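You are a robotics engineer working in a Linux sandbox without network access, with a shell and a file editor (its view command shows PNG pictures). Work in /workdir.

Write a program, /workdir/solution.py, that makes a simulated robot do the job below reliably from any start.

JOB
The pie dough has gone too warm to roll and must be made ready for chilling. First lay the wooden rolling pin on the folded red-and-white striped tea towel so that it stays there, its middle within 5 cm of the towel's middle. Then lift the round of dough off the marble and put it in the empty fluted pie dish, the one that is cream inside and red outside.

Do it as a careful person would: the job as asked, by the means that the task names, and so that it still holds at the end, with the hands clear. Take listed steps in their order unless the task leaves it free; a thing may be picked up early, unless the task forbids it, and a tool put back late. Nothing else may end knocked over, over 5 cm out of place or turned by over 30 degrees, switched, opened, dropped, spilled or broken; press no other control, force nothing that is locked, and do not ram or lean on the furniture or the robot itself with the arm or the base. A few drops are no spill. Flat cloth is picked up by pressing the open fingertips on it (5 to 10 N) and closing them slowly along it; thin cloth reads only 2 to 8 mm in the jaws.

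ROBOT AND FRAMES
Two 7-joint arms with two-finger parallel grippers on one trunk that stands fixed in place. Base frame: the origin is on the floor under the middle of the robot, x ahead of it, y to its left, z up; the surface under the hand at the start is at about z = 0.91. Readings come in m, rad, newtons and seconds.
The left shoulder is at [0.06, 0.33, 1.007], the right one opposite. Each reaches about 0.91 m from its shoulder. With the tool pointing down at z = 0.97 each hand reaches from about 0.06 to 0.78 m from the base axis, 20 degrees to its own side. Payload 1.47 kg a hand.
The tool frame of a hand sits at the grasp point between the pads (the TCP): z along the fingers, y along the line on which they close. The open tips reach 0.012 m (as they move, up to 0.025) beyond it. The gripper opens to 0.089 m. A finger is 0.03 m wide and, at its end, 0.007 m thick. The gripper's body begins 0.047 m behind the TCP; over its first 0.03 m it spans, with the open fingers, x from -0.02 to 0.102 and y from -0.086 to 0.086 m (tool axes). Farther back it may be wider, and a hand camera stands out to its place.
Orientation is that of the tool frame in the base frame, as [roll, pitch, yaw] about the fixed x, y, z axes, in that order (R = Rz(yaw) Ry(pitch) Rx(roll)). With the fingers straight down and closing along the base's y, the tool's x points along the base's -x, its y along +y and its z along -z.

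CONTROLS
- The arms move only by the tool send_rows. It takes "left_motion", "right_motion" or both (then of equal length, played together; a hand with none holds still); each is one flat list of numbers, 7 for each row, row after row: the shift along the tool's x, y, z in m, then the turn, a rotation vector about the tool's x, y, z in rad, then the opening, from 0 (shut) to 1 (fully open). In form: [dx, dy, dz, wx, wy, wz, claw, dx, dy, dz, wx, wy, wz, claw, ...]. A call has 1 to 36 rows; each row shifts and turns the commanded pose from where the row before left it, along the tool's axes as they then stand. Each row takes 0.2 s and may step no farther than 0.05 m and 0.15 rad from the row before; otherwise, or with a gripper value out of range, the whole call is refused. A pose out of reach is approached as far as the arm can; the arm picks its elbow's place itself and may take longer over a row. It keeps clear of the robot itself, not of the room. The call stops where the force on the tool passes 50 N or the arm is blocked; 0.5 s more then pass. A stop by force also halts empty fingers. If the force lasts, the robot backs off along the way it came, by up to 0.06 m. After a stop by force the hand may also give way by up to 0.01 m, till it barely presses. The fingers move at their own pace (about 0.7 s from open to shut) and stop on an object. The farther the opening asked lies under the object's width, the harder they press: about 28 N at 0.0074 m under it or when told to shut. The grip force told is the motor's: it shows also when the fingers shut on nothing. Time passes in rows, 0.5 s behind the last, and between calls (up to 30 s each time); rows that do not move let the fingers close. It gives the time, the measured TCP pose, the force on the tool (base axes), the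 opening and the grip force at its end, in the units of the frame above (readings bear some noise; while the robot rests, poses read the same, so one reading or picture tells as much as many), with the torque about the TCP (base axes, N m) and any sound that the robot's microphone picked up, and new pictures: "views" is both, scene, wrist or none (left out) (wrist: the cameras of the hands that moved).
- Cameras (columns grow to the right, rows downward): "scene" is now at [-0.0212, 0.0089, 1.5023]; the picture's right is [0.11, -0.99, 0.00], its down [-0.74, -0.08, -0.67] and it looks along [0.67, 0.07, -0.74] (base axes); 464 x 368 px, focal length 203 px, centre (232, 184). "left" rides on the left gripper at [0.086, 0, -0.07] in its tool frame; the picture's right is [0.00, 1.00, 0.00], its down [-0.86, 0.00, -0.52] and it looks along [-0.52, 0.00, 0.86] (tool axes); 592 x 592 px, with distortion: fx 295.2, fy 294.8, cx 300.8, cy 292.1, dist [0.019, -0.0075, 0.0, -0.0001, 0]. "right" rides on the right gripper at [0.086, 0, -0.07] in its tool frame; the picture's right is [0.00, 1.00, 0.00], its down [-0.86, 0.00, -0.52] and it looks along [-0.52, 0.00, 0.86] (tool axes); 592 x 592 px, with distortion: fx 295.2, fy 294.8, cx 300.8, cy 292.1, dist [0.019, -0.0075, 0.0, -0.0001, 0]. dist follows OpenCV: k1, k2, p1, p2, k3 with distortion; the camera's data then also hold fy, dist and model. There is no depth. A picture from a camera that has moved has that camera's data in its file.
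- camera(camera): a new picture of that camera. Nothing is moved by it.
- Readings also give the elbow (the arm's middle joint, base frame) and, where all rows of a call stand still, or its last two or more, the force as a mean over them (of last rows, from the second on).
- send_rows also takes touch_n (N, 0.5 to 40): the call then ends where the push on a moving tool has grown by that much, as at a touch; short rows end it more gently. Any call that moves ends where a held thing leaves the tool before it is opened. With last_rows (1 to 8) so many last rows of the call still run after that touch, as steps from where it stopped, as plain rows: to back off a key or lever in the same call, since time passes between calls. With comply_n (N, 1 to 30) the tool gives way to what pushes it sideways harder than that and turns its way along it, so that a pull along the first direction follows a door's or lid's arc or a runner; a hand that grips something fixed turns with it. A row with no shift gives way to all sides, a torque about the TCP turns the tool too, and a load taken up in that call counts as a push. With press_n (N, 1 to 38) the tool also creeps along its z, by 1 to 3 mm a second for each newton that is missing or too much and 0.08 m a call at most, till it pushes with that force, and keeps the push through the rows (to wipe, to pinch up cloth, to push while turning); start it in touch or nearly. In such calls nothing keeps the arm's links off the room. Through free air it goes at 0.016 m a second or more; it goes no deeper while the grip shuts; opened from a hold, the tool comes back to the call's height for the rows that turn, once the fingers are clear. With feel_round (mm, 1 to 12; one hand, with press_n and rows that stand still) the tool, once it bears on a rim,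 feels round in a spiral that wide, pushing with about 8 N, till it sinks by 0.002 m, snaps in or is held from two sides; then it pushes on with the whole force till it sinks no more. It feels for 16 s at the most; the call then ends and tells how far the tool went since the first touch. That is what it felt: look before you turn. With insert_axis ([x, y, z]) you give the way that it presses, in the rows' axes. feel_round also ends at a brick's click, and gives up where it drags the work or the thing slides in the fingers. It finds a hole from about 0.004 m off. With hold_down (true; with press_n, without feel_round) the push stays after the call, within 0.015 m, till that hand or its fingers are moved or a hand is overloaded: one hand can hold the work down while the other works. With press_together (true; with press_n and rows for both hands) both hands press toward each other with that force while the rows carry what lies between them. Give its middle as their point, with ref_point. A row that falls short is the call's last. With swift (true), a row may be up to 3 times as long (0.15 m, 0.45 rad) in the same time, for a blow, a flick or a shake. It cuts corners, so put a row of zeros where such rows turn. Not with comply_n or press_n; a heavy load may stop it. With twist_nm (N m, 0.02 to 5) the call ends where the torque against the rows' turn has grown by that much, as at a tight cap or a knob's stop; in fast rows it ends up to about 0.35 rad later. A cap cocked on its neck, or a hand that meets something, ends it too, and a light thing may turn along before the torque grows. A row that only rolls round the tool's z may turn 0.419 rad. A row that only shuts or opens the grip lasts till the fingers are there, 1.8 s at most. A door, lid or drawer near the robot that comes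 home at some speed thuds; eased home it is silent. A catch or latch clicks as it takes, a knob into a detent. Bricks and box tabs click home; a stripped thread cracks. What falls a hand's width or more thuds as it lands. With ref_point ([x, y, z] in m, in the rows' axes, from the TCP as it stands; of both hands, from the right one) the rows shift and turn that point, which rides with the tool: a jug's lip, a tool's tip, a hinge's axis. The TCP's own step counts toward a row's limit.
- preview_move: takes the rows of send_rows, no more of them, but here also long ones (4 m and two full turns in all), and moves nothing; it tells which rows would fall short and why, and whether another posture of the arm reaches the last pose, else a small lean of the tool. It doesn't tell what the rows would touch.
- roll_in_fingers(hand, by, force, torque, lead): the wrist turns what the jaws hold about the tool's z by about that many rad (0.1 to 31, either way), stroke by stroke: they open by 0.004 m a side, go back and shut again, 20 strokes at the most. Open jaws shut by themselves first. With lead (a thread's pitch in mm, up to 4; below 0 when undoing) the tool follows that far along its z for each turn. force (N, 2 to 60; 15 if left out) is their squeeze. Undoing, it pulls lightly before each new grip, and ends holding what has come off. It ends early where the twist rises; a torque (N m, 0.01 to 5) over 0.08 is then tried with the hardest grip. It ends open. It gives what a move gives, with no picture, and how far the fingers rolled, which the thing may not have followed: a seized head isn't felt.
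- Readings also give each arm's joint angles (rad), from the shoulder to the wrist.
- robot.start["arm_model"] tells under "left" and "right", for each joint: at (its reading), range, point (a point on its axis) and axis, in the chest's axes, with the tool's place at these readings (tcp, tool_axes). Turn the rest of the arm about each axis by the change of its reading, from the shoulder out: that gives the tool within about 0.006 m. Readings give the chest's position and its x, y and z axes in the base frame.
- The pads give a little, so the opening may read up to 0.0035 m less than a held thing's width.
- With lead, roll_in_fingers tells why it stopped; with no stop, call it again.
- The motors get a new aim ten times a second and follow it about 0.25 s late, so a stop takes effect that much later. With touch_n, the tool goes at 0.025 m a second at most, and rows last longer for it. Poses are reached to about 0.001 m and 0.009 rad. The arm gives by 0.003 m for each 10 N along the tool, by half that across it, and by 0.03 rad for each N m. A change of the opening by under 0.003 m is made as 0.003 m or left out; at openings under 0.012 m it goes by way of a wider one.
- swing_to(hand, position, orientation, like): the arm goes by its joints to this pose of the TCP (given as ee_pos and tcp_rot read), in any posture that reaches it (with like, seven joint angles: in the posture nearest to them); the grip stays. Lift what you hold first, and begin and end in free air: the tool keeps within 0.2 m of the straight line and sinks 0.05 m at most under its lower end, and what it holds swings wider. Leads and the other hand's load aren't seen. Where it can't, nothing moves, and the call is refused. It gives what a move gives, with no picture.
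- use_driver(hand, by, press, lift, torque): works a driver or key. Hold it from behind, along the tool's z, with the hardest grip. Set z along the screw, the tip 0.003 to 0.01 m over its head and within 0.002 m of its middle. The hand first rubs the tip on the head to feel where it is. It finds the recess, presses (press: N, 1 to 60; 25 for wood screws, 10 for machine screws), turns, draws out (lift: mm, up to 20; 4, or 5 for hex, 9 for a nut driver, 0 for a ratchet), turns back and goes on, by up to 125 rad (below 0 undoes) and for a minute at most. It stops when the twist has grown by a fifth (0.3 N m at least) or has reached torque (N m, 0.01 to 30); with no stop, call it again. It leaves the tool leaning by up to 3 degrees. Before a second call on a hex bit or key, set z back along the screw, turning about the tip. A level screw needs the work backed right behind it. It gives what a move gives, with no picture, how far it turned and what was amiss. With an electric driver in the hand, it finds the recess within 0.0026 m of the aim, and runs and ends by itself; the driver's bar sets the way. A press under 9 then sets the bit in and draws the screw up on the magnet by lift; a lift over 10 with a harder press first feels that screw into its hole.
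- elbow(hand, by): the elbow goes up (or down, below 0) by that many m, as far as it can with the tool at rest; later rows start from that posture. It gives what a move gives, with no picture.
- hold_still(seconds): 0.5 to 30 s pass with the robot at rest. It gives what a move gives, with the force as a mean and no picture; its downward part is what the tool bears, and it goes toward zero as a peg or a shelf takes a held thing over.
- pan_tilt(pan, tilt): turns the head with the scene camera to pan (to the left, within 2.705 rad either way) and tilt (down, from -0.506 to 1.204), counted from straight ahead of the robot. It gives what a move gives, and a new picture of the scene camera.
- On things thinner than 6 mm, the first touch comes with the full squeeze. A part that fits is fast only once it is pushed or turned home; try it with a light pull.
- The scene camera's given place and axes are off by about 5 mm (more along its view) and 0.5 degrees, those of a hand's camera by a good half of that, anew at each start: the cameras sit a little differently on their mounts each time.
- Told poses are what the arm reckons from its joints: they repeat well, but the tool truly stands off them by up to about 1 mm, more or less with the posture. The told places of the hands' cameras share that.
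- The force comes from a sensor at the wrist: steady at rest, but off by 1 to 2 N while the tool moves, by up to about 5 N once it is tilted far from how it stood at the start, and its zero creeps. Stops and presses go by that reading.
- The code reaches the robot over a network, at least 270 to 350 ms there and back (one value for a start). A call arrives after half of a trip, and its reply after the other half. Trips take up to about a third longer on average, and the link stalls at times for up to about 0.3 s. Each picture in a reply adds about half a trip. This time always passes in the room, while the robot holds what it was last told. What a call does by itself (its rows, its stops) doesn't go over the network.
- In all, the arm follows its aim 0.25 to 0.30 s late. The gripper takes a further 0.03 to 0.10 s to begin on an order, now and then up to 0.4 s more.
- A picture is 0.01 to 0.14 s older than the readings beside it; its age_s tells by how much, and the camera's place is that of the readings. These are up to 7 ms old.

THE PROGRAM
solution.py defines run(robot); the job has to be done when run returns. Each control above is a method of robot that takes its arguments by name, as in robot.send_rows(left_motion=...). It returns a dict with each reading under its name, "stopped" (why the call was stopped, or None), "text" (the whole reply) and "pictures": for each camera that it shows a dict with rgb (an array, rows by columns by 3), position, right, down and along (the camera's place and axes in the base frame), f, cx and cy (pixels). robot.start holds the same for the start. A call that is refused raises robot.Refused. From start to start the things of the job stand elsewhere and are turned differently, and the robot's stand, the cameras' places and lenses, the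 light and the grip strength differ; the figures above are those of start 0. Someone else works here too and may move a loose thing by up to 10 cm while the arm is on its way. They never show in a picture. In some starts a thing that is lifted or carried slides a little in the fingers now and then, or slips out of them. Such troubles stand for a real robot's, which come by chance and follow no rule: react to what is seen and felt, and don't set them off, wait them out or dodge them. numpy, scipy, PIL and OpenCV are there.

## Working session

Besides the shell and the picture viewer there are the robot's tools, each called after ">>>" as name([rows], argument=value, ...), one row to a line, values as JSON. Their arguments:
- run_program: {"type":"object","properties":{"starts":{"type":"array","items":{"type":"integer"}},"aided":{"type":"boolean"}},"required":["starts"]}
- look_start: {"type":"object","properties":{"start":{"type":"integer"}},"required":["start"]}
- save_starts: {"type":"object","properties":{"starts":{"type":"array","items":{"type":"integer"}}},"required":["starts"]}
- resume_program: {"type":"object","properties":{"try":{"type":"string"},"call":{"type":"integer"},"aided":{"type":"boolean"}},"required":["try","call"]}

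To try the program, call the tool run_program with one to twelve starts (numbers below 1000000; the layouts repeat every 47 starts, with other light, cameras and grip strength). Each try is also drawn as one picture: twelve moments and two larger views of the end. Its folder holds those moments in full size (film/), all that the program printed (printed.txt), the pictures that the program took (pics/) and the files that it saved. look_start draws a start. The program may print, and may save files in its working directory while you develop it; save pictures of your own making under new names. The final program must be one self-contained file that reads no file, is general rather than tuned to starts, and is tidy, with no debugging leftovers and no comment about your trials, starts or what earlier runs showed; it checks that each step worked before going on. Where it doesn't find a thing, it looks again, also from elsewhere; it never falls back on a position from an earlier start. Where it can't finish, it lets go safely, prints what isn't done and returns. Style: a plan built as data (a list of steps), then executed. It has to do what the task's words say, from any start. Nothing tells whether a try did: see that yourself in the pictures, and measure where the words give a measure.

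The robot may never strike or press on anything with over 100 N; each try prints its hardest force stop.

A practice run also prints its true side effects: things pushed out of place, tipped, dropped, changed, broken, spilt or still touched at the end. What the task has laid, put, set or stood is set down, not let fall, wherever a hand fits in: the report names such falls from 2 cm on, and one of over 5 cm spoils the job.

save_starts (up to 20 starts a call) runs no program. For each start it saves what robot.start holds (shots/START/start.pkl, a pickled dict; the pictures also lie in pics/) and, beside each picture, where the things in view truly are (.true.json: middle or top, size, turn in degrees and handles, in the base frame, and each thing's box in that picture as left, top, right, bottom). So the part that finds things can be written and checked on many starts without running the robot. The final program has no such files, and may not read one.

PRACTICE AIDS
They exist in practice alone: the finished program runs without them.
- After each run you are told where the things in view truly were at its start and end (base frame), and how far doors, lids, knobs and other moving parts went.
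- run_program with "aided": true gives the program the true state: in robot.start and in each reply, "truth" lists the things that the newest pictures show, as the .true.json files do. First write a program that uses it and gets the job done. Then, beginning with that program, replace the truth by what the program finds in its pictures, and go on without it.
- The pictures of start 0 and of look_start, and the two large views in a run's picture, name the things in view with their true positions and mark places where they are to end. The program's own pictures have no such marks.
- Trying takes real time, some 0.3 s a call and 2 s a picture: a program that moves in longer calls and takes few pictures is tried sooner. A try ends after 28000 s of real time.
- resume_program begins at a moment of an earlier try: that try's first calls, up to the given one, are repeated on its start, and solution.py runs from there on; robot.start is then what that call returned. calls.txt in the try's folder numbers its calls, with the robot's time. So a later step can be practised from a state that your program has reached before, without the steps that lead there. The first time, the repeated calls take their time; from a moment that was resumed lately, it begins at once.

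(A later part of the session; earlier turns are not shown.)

```bash
cd /workdir && ls -la . src dev && cat src/a_head.py src/b_vision.py
```

```text
.:
total 80
drwxr-xr-x  8 agent agent  4096 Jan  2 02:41 .
drwxr-xr-x 22 root  root   4096 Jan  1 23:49 ..
drwxr-xr-x  2 agent agent  4096 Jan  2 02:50 dev
drwxr-xr-x  2 agent agent  4096 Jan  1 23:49 pics
drwxr-xr-x 21 agent agent  4096 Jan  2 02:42 runs
drwxr-xr-x 31 agent agent  4096 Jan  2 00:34 shots
-rw-r--r--  1 agent agent 46681 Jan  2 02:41 solution.py
drwxr-xr-x  2 agent agent  4096 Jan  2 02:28 src
drwxr-xr-x  3 agent agent  4096 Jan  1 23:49 start0

dev:
total 4876
drwxr-xr-x 2 agent agent    4096 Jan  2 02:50 .
drwxr-xr-x 8 agent agent    4096 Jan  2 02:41 ..
-rwxr-xr-x 1 agent agent     218 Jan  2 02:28 build.sh
-rw-r--r-- 1 agent agent    1309 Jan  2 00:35 common.py
-rw-r--r-- 1 agent agent    4212 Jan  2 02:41 hook.py
-rwxr-xr-x 1 agent agent     369 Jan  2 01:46 last.sh
-rw-r--r-- 1 agent agent    4308 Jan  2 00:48 lib0.py
-rw-r--r-- 1 agent agent 2020824 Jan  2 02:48 m1.png
-rw-r--r-- 1 agent agent 2880099 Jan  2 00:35 m2.png
-rw-r--r-- 1 agent agent     811 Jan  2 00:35 mont.py
-rw-r--r-- 1 agent agent    2445 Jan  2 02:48 show.py
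-rw-r--r-- 1 agent agent     777 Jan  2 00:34 summ.py
-rw-r--r-- 1 agent agent    1025 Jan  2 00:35 t1.py
-rw-r--r-- 1 agent agent     847 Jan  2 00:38 t2.py
-rw-r--r-- 1 agent agent    1471 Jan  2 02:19 t3.py
-rw-r--r-- 1 agent agent     955 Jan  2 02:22 t4.py
-rw-r--r-- 1 agent agent     978 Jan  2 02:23 t5.py
-rw-r--r-- 1 agent agent    1619 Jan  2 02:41 t6.py
-rw-r--r-- 1 agent agent     746 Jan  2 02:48 t7.py
-rw-r--r-- 1 agent agent    2360 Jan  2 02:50 t8.py
-rw-r--r-- 1 agent agent    1208 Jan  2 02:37 x1.py

src:
total 60
drwxr-xr-x 2 agent agent  4096 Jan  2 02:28 .
drwxr-xr-x 8 agent agent  4096 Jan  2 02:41 ..
-rw-r--r-- 1 agent agent  6124 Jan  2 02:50 a_head.py
-rw-r--r-- 1 agent agent 14502 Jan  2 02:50 b_vision.py
-rw-r--r-- 1 agent agent  5456 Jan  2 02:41 c_rig.py
-rw-r--r-- 1 agent agent  5784 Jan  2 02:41 d_plan.py
-rw-r--r-- 1 agent agent 10921 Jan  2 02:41 e_steps.py
"""Lay the rolling pin on the tea towel, then put the round of dough in the pie dish.

The job is the list PLAN at the end of this file. Each goal in it has its steps and a
check; a step that goes wrong raises Setback, and the goal is begun again from a new look.
Lengths are in metres and angles in radians, in the robot's base frame.
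"""
from collections import namedtuple
from contextlib import suppress
from itertools import product

import cv2
import numpy as np
from scipy.spatial.transform import Rotation

deg = np.radians
UP = np.array([0.0, 0.0, 1.0])
HANDS = ("left", "right")

# Sizes of the things.
COUNTER = 0.91
PIN_HALF, PIN_RADIUS, PIN_END_RADIUS = 0.25, 0.0205, 0.0155
TOWEL_SIDE, TOWEL_TOP = 0.16, COUNTER + 0.017
DOUGH_RADIUS, DOUGH_TOP = 0.06, COUNTER + 0.018
DISH_RADIUS, DISH_FLOOR, DISH_RIM = 0.123, COUNTER + 0.008, COUNTER + 0.045

# Sizes of the robot.
JAWS = 0.0888
WRIST_BEHIND, WRIST_ASIDE, WRIST_REACH = 0.247, 0.076, 0.638
CAMERA_IN_TOOL = np.array([0.086, 0.0, -0.07])
CAMERA_PITCH = deg(31)

# How the job is done.
ATTEMPTS = 6
PARKED = np.array([0.3, 0.55, 1.25])
CLEAR_HEIGHT = COUNTER + 0.17
PIN_PITCH = deg(49)  # leaning so far, the gripper's body just rests on the pin and stops it from tipping
PIN_CARRY, PIN_CARRY_HIGH, PIN_CARRY_RISE = COUNTER + 0.068, COUNTER + 0.11, deg(2)
PINCH_HEIGHT, PINCH_CLAW = COUNTER + 0.022, 0.095
DOUGH_CARRY, RELEASE_HEIGHT = COUNTER + 0.135, DISH_FLOOR + 0.043

# The map of the counter: rows run along x, columns along y.
CELL = 0.004
MAP_X, MAP_Y = np.meshgrid(np.arange(0.15, 1.25, CELL), np.arange(-0.8, 0.8, CELL), indexing="ij")
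MAP_CORNER = np.array([MAP_X[0, 0], MAP_Y[0, 0]])


class Setback(Exception):
    """A step did not work out."""


# ---------------------------------------------------------------- geometry

def wrap(angle):
    return (angle + np.pi) % (2 * np.pi) - np.pi


def heading(azimuth, rise=0.0):
    return np.array([np.cos(azimuth) * np.cos(rise), np.sin(azimuth) * np.cos(rise), np.sin(rise)])


def bearing(vector):
    return np.arctan2(vector[1], vector[0])


def at_height(point, z):
    return np.array([point[0], point[1], z])


def apart(a, b):
    """Distance between two places, seen from above."""
    return float(np.hypot(a[0] - b[0], a[1] - b[1]))


def off_segment(points, start, end):
    """Distance of points (..., 3) from a straight stretch, seen from above."""
    offsets, stretch = (points - start)[..., :2], (end - start)[:2]
    share = np.clip(offsets @ stretch / max(stretch @ stretch, 1e-9), 0, 1)
    return np.linalg.norm(offsets - share[..., None] * stretch, axis=-1)


def tool_axes(azimuth, pitch=0.0):
    """Hand with its camera toward `azimuth` and its fingers leaning that way by `pitch`."""
    x, z = heading(azimuth, pitch), heading(azimuth, pitch - np.pi / 2)
    return np.column_stack([x, np.cross(z, x), z])


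def tip_length(opening):
    """How far the fingertips stand beyond the TCP; they swing on links as the jaws move."""
    return np.sqrt(0.055 ** 2 - (opening / 2 - 0.009) ** 2) - 0.030


def tip_depth(opening, pitch):
    """How far the lowest corner of the fingertips lies under the TCP."""
    return tip_length(opening) * np.cos(pitch) + 0.015 * abs(np.sin(pitch))


class Arm:
    """Kinematics of one arm."""

    def __init__(self, start, hand):
        model, chest = start["arm_model"][hand], np.array(start["chest position"])
        self.readings, self.ranges = np.array(model["at"]), np.array(model["range"])
        self.points, self.tcp = np.array(model["point"]) + chest, np.array(model["tcp"]) + chest
        self.axes = np.array(model["axis"]) / np.linalg.norm(model["axis"], axis=1)[:, None]
        self.tool = np.array(model["tool_axes"]).T
        self.shoulder = self.points[0]

    def forward(self, angles):
        """TCP, tool axes, and each joint's place and axis."""
        turns = Rotation.from_rotvec(self.axes * (np.asarray(angles) - self.readings)[:, None]).as_matrix()
        turned, shifted, points, axes = np.eye(3), np.zeros(3), [], []
        for turn, point, axis in zip(turns, self.points, self.axes):
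            points.append(turned @ point + shifted)
            axes.append(turned @ axis)
            shifted = shifted + turned @ (point - turn @ point)
            turned = turned @ turn
        return turned @ self.tcp + shifted, turned @ self.tool, np.array(points), np.array(axes)

    def posture(self, position, axes):
        """Joint angles for a pose, with the elbow up and the last joint near its middle."""
        sense, azimuth = self.axes[0, 2], self.bearing(position)
        angles = np.array([sense * azimuth, 0.4, 0, 1.3, 0, 1.4, sense * wrap(azimuth - bearing(axes[:, 0]))])
        for _ in range(120):
            tcp, tool, points, joint_axes = self.forward(angles)
            error = np.r_[position - tcp, 0.3 * Rotation.from_matrix(axes @ tool.T).as_rotvec()]
            if np.linalg.norm(error) < 1e-3:
                return angles
            jacobian = np.r_[np.cross(joint_axes, tcp - points).T, 0.3 * joint_axes.T]
            jacobian[:, 2] = 0
            step = jacobian.T @ np.linalg.solve(jacobian @ jacobian.T + 1e-4 * np.eye(6), error)
            angles = np.clip(angles + step * min(1, 0.3 / np.abs(step).max()), *self.ranges.T)
            angles[3] = max(angles[3], 0.42)
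        return None

    def reaches(self, position, fingers):
        """Whether TCP places (..., 3) can be had with the fingers pointing along `fingers`."""
        back = position - WRIST_BEHIND * fingers - self.shoulder
        along = np.sum(back * fingers, axis=-1)
        across = np.sqrt(np.maximum(np.sum(back * back, axis=-1) - along ** 2, 0))
        return np.hypot(along, across - WRIST_ASIDE) < WRIST_REACH

    def nearest(self, position, axes):
        """That place, drawn toward the shoulder as far as it must be to come within reach."""
        places = position - np.arange(0, 0.6, 0.004)[:, None] * heading(self.bearing(position))
        return places[np.argmax(self.reaches(places, axes[:, 2]))]

    def bearing(self, position):
        return bearing(position - self.shoulder)

# ---------------------------------------------------------------- seeing

def disc(radius):
    size = 2 * int(round(radius)) + 1
    return cv2.getStructuringElement(cv2.MORPH_ELLIPSE, (size, size))


def morph(mask, operation, radius):
    return cv2.morphologyEx(mask.astype(np.uint8), operation, disc(radius)) > 0


def grown(mask, radius):
    return morph(mask, cv2.MORPH_DILATE, radius)


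def closed(mask, radius):
    return morph(mask, cv2.MORPH_CLOSE, radius)


def opened(mask, radius):
    return morph(mask, cv2.MORPH_OPEN, radius)


def blobs(mask, least):
    """The connected parts of a mask that have at least so many cells."""
    count, labels, stats, _ = cv2.connectedComponentsWithStats(mask.astype(np.uint8))
    return [labels == i for i in range(1, count) if stats[i, cv2.CC_STAT_AREA] >= least]


def within(point, radius):
    return np.hypot(MAP_X - point[0], MAP_Y - point[1]) < radius


def spread(cells):
    """Middle, direction of the long axis, length and width of some cells of the map."""
    points = np.c_[MAP_X[cells], MAP_Y[cells]]
    axes = np.linalg.eigh(np.cov(points.T))[1][:, ::-1]
    low, high = np.percentile(points @ axes, [0.5, 99.5], axis=0)
    return axes @ (low + high) / 2, bearing(axes[:, 0]), *(high - low)


class View:
    """A picture, with its pixels sorted by their colour against that of the marble."""

    def __init__(self, picture, tint=None, gripper=()):
        self.position = np.array(picture["position"], float)
        self.axes = np.array([picture["right"], picture["down"], picture["along"]], float)
        self.focal = np.array([picture["f"], picture.get("fy", picture["f"])])
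        self.centre = np.array([picture["cx"], picture["cy"]])
        self.radial = np.array(picture.get("dist", np.zeros(5)))[:2]
        self.lookups = {}

        rgb = cv2.GaussianBlur(np.asarray(picture["rgb"], np.float32), (0, 0), 0.8) + 6
        redness, yellowness = np.log(rgb[..., 0] / rgb[..., 1]), np.log(rgb[..., 1] / rgb[..., 2])
        light = rgb.max(axis=2)
        parts = np.zeros(light.shape, np.uint8)
        for number, corners in reversed(list(enumerate(gripper, 1))):
            cv2.fillConvexPoly(parts, cv2.convexHull(self.pixels(corners).astype(np.int32)), number)
        self.hidden, body = parts > 0, parts == 1

        sample = self.on_map(~self.hidden & (light < 245), COUNTER)[::3, ::3]
        colours = np.column_stack([self.on_map(layer, COUNTER)[::3, ::3][sample]
                                   for layer in (redness, yellowness, light)])
        self.tint, level = self.marble_colour(colours, tint)
        red, yellow = redness - self.tint[0], yellowness - self.tint[1]
        self.redness, self.yellowness = red, yellow

        self.dark = (light < 0.42 * level) & ~self.hidden
        lit = (light > np.where(self.hidden, 0.4, 0.22) * level) & ~body
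        self.red = lit & (red > 0.2) & (yellow < 0.45 * red)
        self.wood = lit & ~self.red & (red > 0.095) & (yellow > 0.08) & (red > 0.58 * yellow)
        self.cream = lit & (yellow > 0.05) & (red < 0.58 * yellow + 0.015) & (red > -0.02) & ~self.wood
        self.doughy = self.cream & (yellow > 0.145)
        self.marble = lit & (np.abs(red) < 0.06) & (np.abs(yellow) < 0.05) & ~self.hidden
        self.blue = lit & (yellow < -0.15)
        self.strange = ~(self.marble | self.wood | self.hidden)

    @staticmethod
    def marble_colour(colours, tint):
        """The commonest tint (the one next to `tint`, if that is known) and its brightness."""
        if len(colours) < 50:
            return (np.zeros(2) if tint is None else tint), 140.0
        colours = colours[colours[:, 2] > 0.45 * np.percentile(colours[:, 2], 90)]
        if tint is None:
            tint = np.percentile(colours[:, :2], 35, axis=0)
        for _ in range(5):
            near = np.hypot(*(colours[:, :2] - tint).T) < 0.04
            if near.mean() < 0.1:
                return tint, float(np.median(colours[:, 2]))
            tint = colours[near, :2].mean(axis=0)
        return tint, float(np.median(colours[near, 2]))

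    def bulge(self, plane):
        square = np.minimum(np.sum(plane * plane, axis=-1, keepdims=True), 4)
        return 1 + self.radial[0] * square + self.radial[1] * square ** 2

    def pixels(self, points):
        local = (points - self.position) @ self.axes.T
        plane = local[..., :2] / np.maximum(local[..., 2:], 1e-4)
        return np.clip(plane * self.bulge(plane) * self.focal + self.centre, -1e4, 1e4)

    def rays(self, pixels):
        plane = seen = (pixels - self.centre) / self.focal
        for _ in range(3):
            plane = seen / self.bulge(plane)
        rays = np.c_[plane, np.ones(len(plane))] @ self.axes
        return rays / np.linalg.norm(rays, axis=1)[:, None]

    def on_map(self, layer, height):
        """A layer of the picture, laid on the map as if all of it were at that height."""
        if height not in self.lookups:
            cells = np.stack([MAP_X, MAP_Y, np.full_like(MAP_X, height)], axis=-1)
            self.lookups[height] = self.pixels(cells).astype(np.float32)
        laid = cv2.remap(layer.astype(np.float32), self.lookups[height], None, cv2.INTER_LINEAR)
        return laid > 0.5 if layer.dtype == bool else laid


def gripper_parts(position, axes, opening):
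    """Boxes, by their corners, round what a hand's camera sees of its gripper: the body, then the fingers."""
    half, tip = opening / 2, tip_length(opening)
    boxes = [((-0.03, 0.022), (-0.1, 0.1), (-0.06, -0.046))]
    for side in (-1, 1):
        boxes.append(((-0.016, 0.015), (side * (half - 0.002), side * (half + 0.009)), (tip - 0.045, tip + 0.001)))
        boxes.append(((-0.016, 0.016), (side * (half - 0.002), side * (half + 0.04)), (-0.06, tip - 0.036)))
    return [position + np.array(list(product(*box))) @ axes.T for box in boxes]


def share(layer, shape):
    """For each cell of the map, the mean of a layer under a shape centred there."""
    kernel = shape.astype(np.float32)
    return cv2.filter2D(layer.astype(np.float32), -1, kernel / kernel.sum(), borderType=cv2.BORDER_CONSTANT)


def best_place(scores, near):
    """The highest score and its place, around `near` or else anywhere that a hand might get to."""
    allowed = within((0.06, 0.33), 1.02) | within((0.06, -0.33), 1.02) if near is None else within(near, 0.16)
    scores = np.where(allowed, scores, -1)
    peak = np.unravel_index(np.argmax(scores), scores.shape)
    best = (scores > scores[peak] - 0.01) & within((MAP_X[peak], MAP_Y[peak]), 0.06)
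    return float(scores[peak]), np.array([MAP_X[best].mean(), MAP_Y[best].mean()])


def find_towel(view, near=None, least=0.6):
    """Middle of the red-striped square of the towel's size, of which the share `least` must be in sight."""
    red, wood, marble, strange = (view.on_map(layer, TOWEL_TOP)
                                  for layer in (view.red, view.wood, view.marble, view.strange))
    cloth = closed(red, 0.012 / CELL) | closed(red, 0.04 / CELL) & grown(wood, 1)
    evidence = cloth.astype(np.float32) - (marble & ~cloth)
    x, y = np.meshgrid(*[np.arange(-36, 37) * CELL] * 2, indexing="ij")
    fits = []
    for turn in deg(np.arange(0, 90, 6)):
        extent = np.maximum(abs(x * np.cos(turn) + y * np.sin(turn)), abs(y * np.cos(turn) - x * np.sin(turn)))
        square, border = extent < TOWEL_SIDE / 2, abs(extent - TOWEL_SIDE / 2 - 0.025) < 0.012
        fits.append(best_place(share(evidence, square) - share(strange | cloth, border), near))
    score, middle = max(fits, key=lambda fit: fit[0])
    return at_height(middle, TOWEL_TOP) if score > least else None


def find_dish(view, near=None, least=0.55):
    """Middle of the cream-coloured round as wide as the dish's rim."""
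    dough = grown(opened(view.on_map(view.doughy, DISH_RIM), 1), 2)
    inside = view.on_map(view.cream, DISH_RIM) & ~dough
    outside = view.on_map(view.marble | view.red | view.blue, DISH_RIM) & ~dough
    evidence = inside.astype(np.float32) - (outside & ~closed(inside, 0.03 / CELL))
    score, middle = best_place(share(evidence, disc(DISH_RADIUS / CELL)), near)
    return at_height(middle, DISH_FLOOR) if score > least else None


Dough = namedtuple("Dough", "middle azimuth")


def find_dough(view, dish=None, near=None):
    """The compact patch of dough colour that lies on its own, or in the dish."""
    height = DOUGH_TOP - 0.006
    doughy, pale = view.on_map(view.doughy, height), view.on_map(view.cream, height)
    if dish is not None:
        pale &= doughy | ~dish_shadow(view, dish, height)
    wood = view.on_map(view.wood, height)
    marble = view.on_map(view.marble, height)
    pale = opened(pale, 1)
    pale |= closed(pale, 0.05 / CELL) & grown(wood, 1)
    found = []
    for patch in blobs(closed(pale, 2), 0.002 / CELL ** 2):
        middle, azimuth, length, width = spread(patch)
        around = grown(patch, 5) & ~grown(patch, 2) & ~wood
        if dish is not None:
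            around &= ~dish_shadow(view, dish, height)
        alone = around.sum() < 60 or marble[around].mean() > 0.5
        if alone and 0.07 < length < 0.22 and 0.03 < width < 0.16 and doughy[patch & ~wood].mean() > 0.3:
            if near is None or apart(middle, near) < 0.2:
                found.append((doughy[patch].sum(), Dough(at_height(middle, DOUGH_TOP), azimuth)))
    return max(found, key=lambda entry: entry[0])[1] if found else None


def dish_shadow(view, dish, height):
    """The cells at that height that the dish covers in this view."""
    scale = (view.position[2] - height) / (view.position[2] - DISH_RIM)
    return within(view.position + (dish - view.position) * scale, (DISH_RADIUS + 0.012) * scale)


class Pin(namedtuple("Pin", "middle azimuth rise")):
    """The rolling pin; its axis points toward `azimuth` and climbs by `rise`."""

    @property
    def axis(self):
        return heading(self.azimuth, self.rise)

    def toward(self, azimuth):
        """The same pin, counted from the end that makes it point about that way."""
        if np.cos(azimuth - self.azimuth) >= 0:
            return self
        return Pin(self.middle, wrap(self.azimuth + np.pi), -self.rise)

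    def slid(self, by):
        return self._replace(middle=self.middle + by * self.axis)

    def spine(self):
        """Points along the axis from end to end."""
        return self.middle + np.linspace(-PIN_HALF, PIN_HALF, 21)[:, None] * self.axis

    def rested(self, dough, towel):
        """The pin as it must lie on what is under it: level, or tipped with one end on the counter."""
        lying = [(COUNTER + PIN_RADIUS, 0.0)]
        for middle, radius, flat, top in ((dough and dough.middle, DOUGH_RADIUS, 0.03, DOUGH_TOP - 0.005),
                                          (towel, TOWEL_SIDE * 0.55, TOWEL_SIDE * 0.55, TOWEL_TOP)):
            if middle is not None and off_segment(middle, *self.spine()[[0, -1]]) < radius:
                along = (middle - self.middle) @ heading(self.azimuth)
                edge = max(abs(along) - flat, 0)
                slope = (top + pin_radius(edge) - COUNTER - PIN_END_RADIUS) / (edge + PIN_HALF) if edge else 0
                lying.append((top + pin_radius(edge) - slope * edge, np.sign(along) * slope))
        height, rise = max(lying)
        return Pin(at_height(self.middle, height), self.azimuth, rise)

    def passing(self, origin, rays):
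        """How far along the axis rays from `origin` pass it, and how far to its left."""
        offset, slant = origin - self.middle, rays @ self.axis
        along = (offset @ self.axis - slant * (rays @ offset)) / (1 - slant ** 2)
        left = np.cross(self.axis, rays)
        return along, left @ offset / np.linalg.norm(left, axis=1)


def pin_radius(along):
    return PIN_RADIUS - (PIN_RADIUS - PIN_END_RADIUS) * (along / PIN_HALF) ** 2


def find_pin(view, near=None):
    """Rough place of the long wooden thing."""
    height = COUNTER + 0.03
    wood = opened(view.on_map(view.wood & ~view.dark, height), 0.008 / CELL)
    found = []
    for patch in blobs(closed(wood, 0.02 / CELL), 0.005 / CELL ** 2):
        middle, azimuth, length, width = spread(patch)
        if 0.3 < length < 0.62 and 0.025 < width < 0.08 and (near is None or apart(middle, near) < 0.25):
            found.append((length, Pin(at_height(middle, height), azimuth, 0.0)))
    return max(found, key=lambda entry: entry[0])[1] if found else None


def fit_pin(view, pin, dough, towel):
    """Fit the pin to the outline of the wood near it; None where the two do not agree."""
    wood = closed(opened(view.wood, 2), 2)
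    contours = cv2.findContours(wood.astype(np.uint8), cv2.RETR_EXTERNAL, cv2.CHAIN_APPROX_NONE)[0]
    pixels = np.concatenate([np.zeros((0, 2), int)] + [c[:, 0] for c in contours if len(c) > 100])
    cut = grown(view.hidden, 4)
    cut[:3] = cut[-3:] = cut[:, :3] = cut[:, -3:] = True
    rays, free = view.rays(pixels), ~cut[pixels[:, 1], pixels[:, 0]]
    for slack in (0.02, 0.012, 0.006, 0.003):
        pin = pin.rested(dough, towel)
        along, left = pin.passing(view.position, rays)
        error = left - np.sign(left) * pin_radius(along)
        sides = free & (np.abs(along) < 0.9 * PIN_HALF) & (np.abs(error) < slack)
        if min(np.sum(sides & (left > 0)), np.sum(sides & (left < 0))) < 60:
            return None
        turn, shift = np.polyfit(along[sides], error[sides], 1)
        in_line = np.flatnonzero((np.abs(error) < 0.02) & (np.abs(along) < 1.6 * PIN_HALF))
        slides = []
        for sign in (-1, 1):
            end = in_line[np.argmax(sign * along[in_line])]
            if free[end]:
                slides.append(along[end] - sign * (PIN_HALF + 0.01 * abs(rays[end] @ pin.axis)))
        if not slides or np.ptp(slides) > 0.05:
            return None
        pin = Pin(pin.slid(np.mean(slides)).middle + shift * heading(pin.azimuth + np.pi / 2), pin.azimuth + turn, 0)
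    return pin.rested(dough, towel)


def find_clutter(view, pin, towel):
    """Map of how far each cell is from the things that a low-held pin could knock."""
    height = DISH_RIM - 0.01
    wood = grown(view.wood, 2)
    things = opened(view.on_map((view.dark | view.blue | view.cream | view.red) & ~wood, height), 1)
    things = opened(closed(things, 0.012 / CELL), 0.012 / CELL)
    things &= ~within(towel, 0.14) | opened(closed(view.on_map(view.dark, height), 3), 3)
    things &= ~within(pin.middle, 0.15)
    return cv2.distanceTransform((~things).astype(np.uint8), cv2.DIST_L2, 5) * CELL
```

```bash
cd /workdir && cat src/c_rig.py src/d_plan.py
```

```text
# ---------------------------------------------------------------- the robot

class Rig:
    """The robot with its newest readings, moved by poses in the base frame."""

    def __init__(self, robot):
        self.robot, self.readings = robot, dict(robot.start)
        self.arms = {hand: Arm(robot.start, hand) for hand in HANDS}
        self.claws = dict.fromkeys(HANDS, 1.0)
        self.tints = {}

    def call(self, control, **arguments):
        try:
            reply = getattr(self.robot, control)(**arguments)
        except self.robot.Refused as refusal:
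            raise Setback(f"{control} was refused: {refusal}") from None
        self.readings.update(reply)
        return reply

    def pose(self, hand):
        turn = Rotation.from_euler("xyz", self.readings[hand + "_tcp_rot"])
        return np.array(self.readings[hand + "_ee_pos"]), turn.as_matrix()

    def opening(self, hand):
        return self.readings[hand + "_gripper_width"]

    def squeeze(self, hand):
        return self.readings[hand + "_grasp_force"]

    def look(self, camera):
        picture = self.call("camera", camera=camera)["pictures"][camera]
        gripper = gripper_parts(*self.pose(camera), self.opening(camera)) if camera in HANDS else ()
        view = View(picture, self.tints.get(camera), gripper)
        self.tints.setdefault(camera, view.tint)
        return view

    def swing(self, hand, position, axes):
        """Go through free air by the joints, into a posture with the elbow up."""
        posture = self.arms[hand].posture(position, axes)
        if posture is None:
            raise Setback(f"the {hand} arm has no posture for {position.round(2)}")
        reply = self.call("swing_to", hand=hand, position=position.tolist(), like=posture.tolist(),
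                          orientation=Rotation.from_matrix(axes).as_euler("xyz").tolist())
        if reply["stopped"]:
            raise Setback(reply["stopped"])

    def send(self, hand, rows, **options):
        """Play rows; tells whether they ended at the touch asked for. Other stops are setbacks."""
        for first in range(0, len(rows), 36):
            batch = np.array(rows[first:first + 36], float)
            stopped = self.call("send_rows", **{hand + "_motion": batch.ravel().tolist()}, **options)["stopped"]
            self.claws[hand] = batch[-1, 6]
            if stopped and "touch_n" in options and "as much as was asked" in stopped:
                return True
            if stopped:
                raise Setback(stopped)
        return False

    def move(self, hand, way, step=0.04, **options):
        """Go straight from pose to pose along `way`, by `step` a row; tells whether it touched."""
        (position, axes), rows = self.pose(hand), []
        for goal, goal_axes in way:
            turn = Rotation.from_matrix(axes.T @ goal_axes).as_rotvec()
            count = int(max(np.linalg.norm(goal - position) / step, np.linalg.norm(turn) / 0.13)) + 1
            for _ in range(count):
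                rows.append([*axes.T @ (goal - position) / count, *turn / count, self.claws[hand]])
                axes = axes @ Rotation.from_rotvec(turn / count).as_matrix()
            position = goal
        touched = self.send(hand, rows, **options)
        if not touched and np.linalg.norm(self.pose(hand)[0] - position) > 0.015:
            raise Setback(f"the {hand} hand fell short of {position.round(2)}")
        return touched

    def grip(self, hand, claws, **options):
        """Take the jaws through these openings, one a row."""
        self.send(hand, [[0] * 6 + [claw] for claw in claws], **options)

    def open(self, hand, claw=1.0, rows=1):
        self.grip(hand, np.linspace(self.opening(hand) / JAWS, claw, rows + 1)[1:].clip(0, 1))

    def withdraw(self, hand):
        """Take the hand up and a little back, clear of everything on the counter."""
        (position, axes), arm = self.pose(hand), self.arms[hand]
        if position[2] < CLEAR_HEIGHT - 0.01:
            back = position - 0.03 * axes[:, 2] + 0.03 * UP
            high = at_height(back, max(back[2], CLEAR_HEIGHT))
            self.move(hand, [(arm.nearest(place, axes), axes) for place in (back, high)], step=0.03)

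    def park(self, hand):
        side = 1 if hand == "left" else -1
        position = PARKED * [1, side, 1]
        if np.linalg.norm(self.pose(hand)[0] - position) > 0.02:
            self.withdraw(hand)
            self.swing(hand, position, tool_axes(side * deg(10)))

    def look_from_above(self, hand, target, azimuth=None, height=0.4):
        """A view of `target` by the hand's camera, from as nearly overhead as the arm reaches."""
        arm = self.arms[hand]
        azimuth = arm.bearing(target) if azimuth is None else azimuth
        for back in np.arange(0, 0.6, 0.02):
            camera = target + height * UP - back * heading(arm.bearing(target))
            ahead = (target - camera) @ heading(azimuth)
            axes = tool_axes(azimuth, CAMERA_PITCH + np.arctan2(ahead, height) + deg(2))
            position = camera - axes @ CAMERA_IN_TOOL
            if arm.reaches(position, axes[:, 2]):
                self.withdraw(hand)
                self.swing(hand, position, axes)
                return self.look(hand)
        raise Setback(f"the {hand} camera cannot be brought near {target.round(2)}")

    def nearer_hand(self, place):
        return min(HANDS, key=lambda hand: apart(place, self.arms[hand].shoulder))


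# ---------------------------------------------------------------- choosing how to hold and lay things

def pin_grip(pin, lead):
    """The pose that holds the pin with its middle `lead` ahead of the pads, the tips just off what it lies on."""
    axes = tool_axes(pin.azimuth, PIN_PITCH + pin.rise)
    above = tip_depth(2 * PIN_RADIUS, PIN_PITCH) - PIN_RADIUS + 0.002
    return pin.slid(-lead).middle - axes[:, 2] * above / np.cos(PIN_PITCH), axes


def can_hold_pin(arm, pin, lead, spare=0.0):
    """Whether the arm reaches the pin as it lies and lifted, even if it lay farther by `spare`."""
    position, axes = pin_grip(pin, lead)
    position = position + spare * heading(arm.bearing(position))
    return (abs(wrap(pin.azimuth - arm.bearing(position))) < deg(115)
            and arm.reaches(np.array([position, position + 0.04 * UP]), axes[:, 2]).all())


def crowding(job, pin):
    """How much too near a pin comes to the other things."""
    cells = np.clip(np.round((pin.spine()[:, :2] - MAP_CORNER) / CELL).astype(int), 0, np.array(MAP_X.shape) - 1)
    return max(0.0, 0.06 - job.clutter[cells[:, 0], cells[:, 1]].min())


def pin_places(job, arm, start_azimuth):
    """Ways for the pin to lie on the towel, as (cost, pin), the best first; it must leave the dough free."""
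    places, outward = [], arm.bearing(job.towel)
    for azimuth, short in product(start_azimuth + deg(np.arange(-135, 136, 5)), (0, 0.01, 0.02, 0.03, 0.038)):
        if abs(wrap(azimuth - outward)) < deg(90):
            pin = Pin(at_height(job.towel - short * heading(outward), TOWEL_TOP + PIN_RADIUS), azimuth, 0.0)
            cost = 5 * (short / 0.02) ** 2 + 3 * abs(azimuth - start_azimuth) + 400 * crowding(job, pin)
            if job.dough is not None:
                cost += 400 * max(0, 0.13 - off_segment(pin.spine(), job.dough.middle, job.dough.middle).min())
            if job.dough is not None and job.dish is not None:
                cost += 200 * max(0, 0.1 - off_segment(pin.spine(), job.dough.middle, job.dish).min())
            places.append((cost, pin))
    return sorted(places, key=lambda place: place[0])


def pin_grips(job, hands):
    """Ways to hold the pin that also reach the towel, as (cost, hand, pin pointing away from the wrist, lead)."""
    for hand, turn in product(hands, (0, np.pi)):
        arm, pin = job.rig.arms[hand], job.pin.toward(job.pin.azimuth + turn)
        leads = [lead for lead in (0.03, 0.05, 0.07, 0.09) if can_hold_pin(arm, pin, lead, 0.005)]
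        places = pin_places(job, arm, pin.azimuth) if leads else []
        for lead in leads:
            cost = next((cost for cost, place in places if can_hold_pin(arm, place, lead, 0.015)), None)
            if cost is not None:
                yield cost + 150 * lead + 5 * abs(wrap(pin.azimuth - arm.bearing(pin.middle))), hand, pin, lead


def pin_way(job, place):
    """Poses that carry the pin to just over `place`: low, unless there are things in the way."""
    def pins(haste, height):
        return [Pin(at_height(job.pin.middle + part * (place.middle - job.pin.middle), height),
                    job.pin.azimuth + min(1, haste * part) * wrap(place.azimuth - job.pin.azimuth), PIN_CARRY_RISE)
                for part in np.linspace(0, 1, 7)]

    haste = min((1.0, 1.5, 2.0), key=lambda haste: sum(crowding(job, pin) for pin in pins(haste, PIN_CARRY)))
    way = pins(haste, PIN_CARRY)
    if max(crowding(job, pin) for pin in way[2:]) > 0.05:
        way = pins(haste, PIN_CARRY_HIGH) + way[-1:]
    return [(job.arm.nearest(position, axes), axes) for position, axes in (pin_grip(pin, job.lead) for pin in way)]


def least_pitch(arm, place, azimuth):
    """The most upright hand that reaches a place and just above it; None if none does."""
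    for pitch in deg(np.arange(0, 47, 2)):
        if arm.reaches(np.array([place, place + 0.04 * UP]), heading(azimuth, pitch - np.pi / 2)).all():
            return pitch
    return None


def dough_grips(job, hand):
    """Ways for a hand to pinch the dough, as (cost, azimuth, pitch); best upright, across its narrow side."""
    arm, middle = job.rig.arms[hand], at_height(job.dough.middle, PINCH_HEIGHT)
    for azimuth in arm.bearing(middle) + deg(np.arange(-100, 101, 5)):
        pitch = least_pitch(arm, middle, azimuth)
        if pitch is not None:
            cost = 2 * pitch + 0.3 * np.sin(azimuth - job.dough.azimuth) ** 2
            if job.pin is not None:
                fingers = middle + np.outer([-0.07, 0.07], heading(azimuth + np.pi / 2))
                cost += 20 * max(0, 0.045 - off_segment(job.pin.spine(), *fingers).min())
            yield cost, azimuth, pitch


def dough_places(job, hand, start_azimuth):
    """Ways for a hand to hold the dough down in the dish, as (cost, position, azimuth, pitch)."""
    arm = job.rig.arms[hand]
    for short in (0.0, 0.01, 0.02, 0.03):
        position = at_height(job.dish - short * heading(arm.bearing(job.dish)), RELEASE_HEIGHT)
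        for azimuth in arm.bearing(job.dish) + deg(np.arange(-100, 101, 10)):
            pitch = least_pitch(arm, position, azimuth)
            if pitch is not None:
                cost = 0.7 * pitch + 0.1 * abs(wrap(azimuth - start_azimuth)) + 130 * short ** 2
                yield cost, position, azimuth, pitch


def cheapest(choices, what):
    choice = min(choices, key=lambda entry: entry[0], default=None)
    if choice is None:
        raise Setback(f"{what} is out of reach")
    return choice


def choose_dough_hand(job):
    choices = []
    for hand in HANDS:
        grip = min(dough_grips(job, hand), default=None)
        if grip is not None:
            choices += [(grip[0] + place[0], hand) for place in dough_places(job, hand, grip[1])]
    return cheapest(choices, "the dough or the dish")[1]
```

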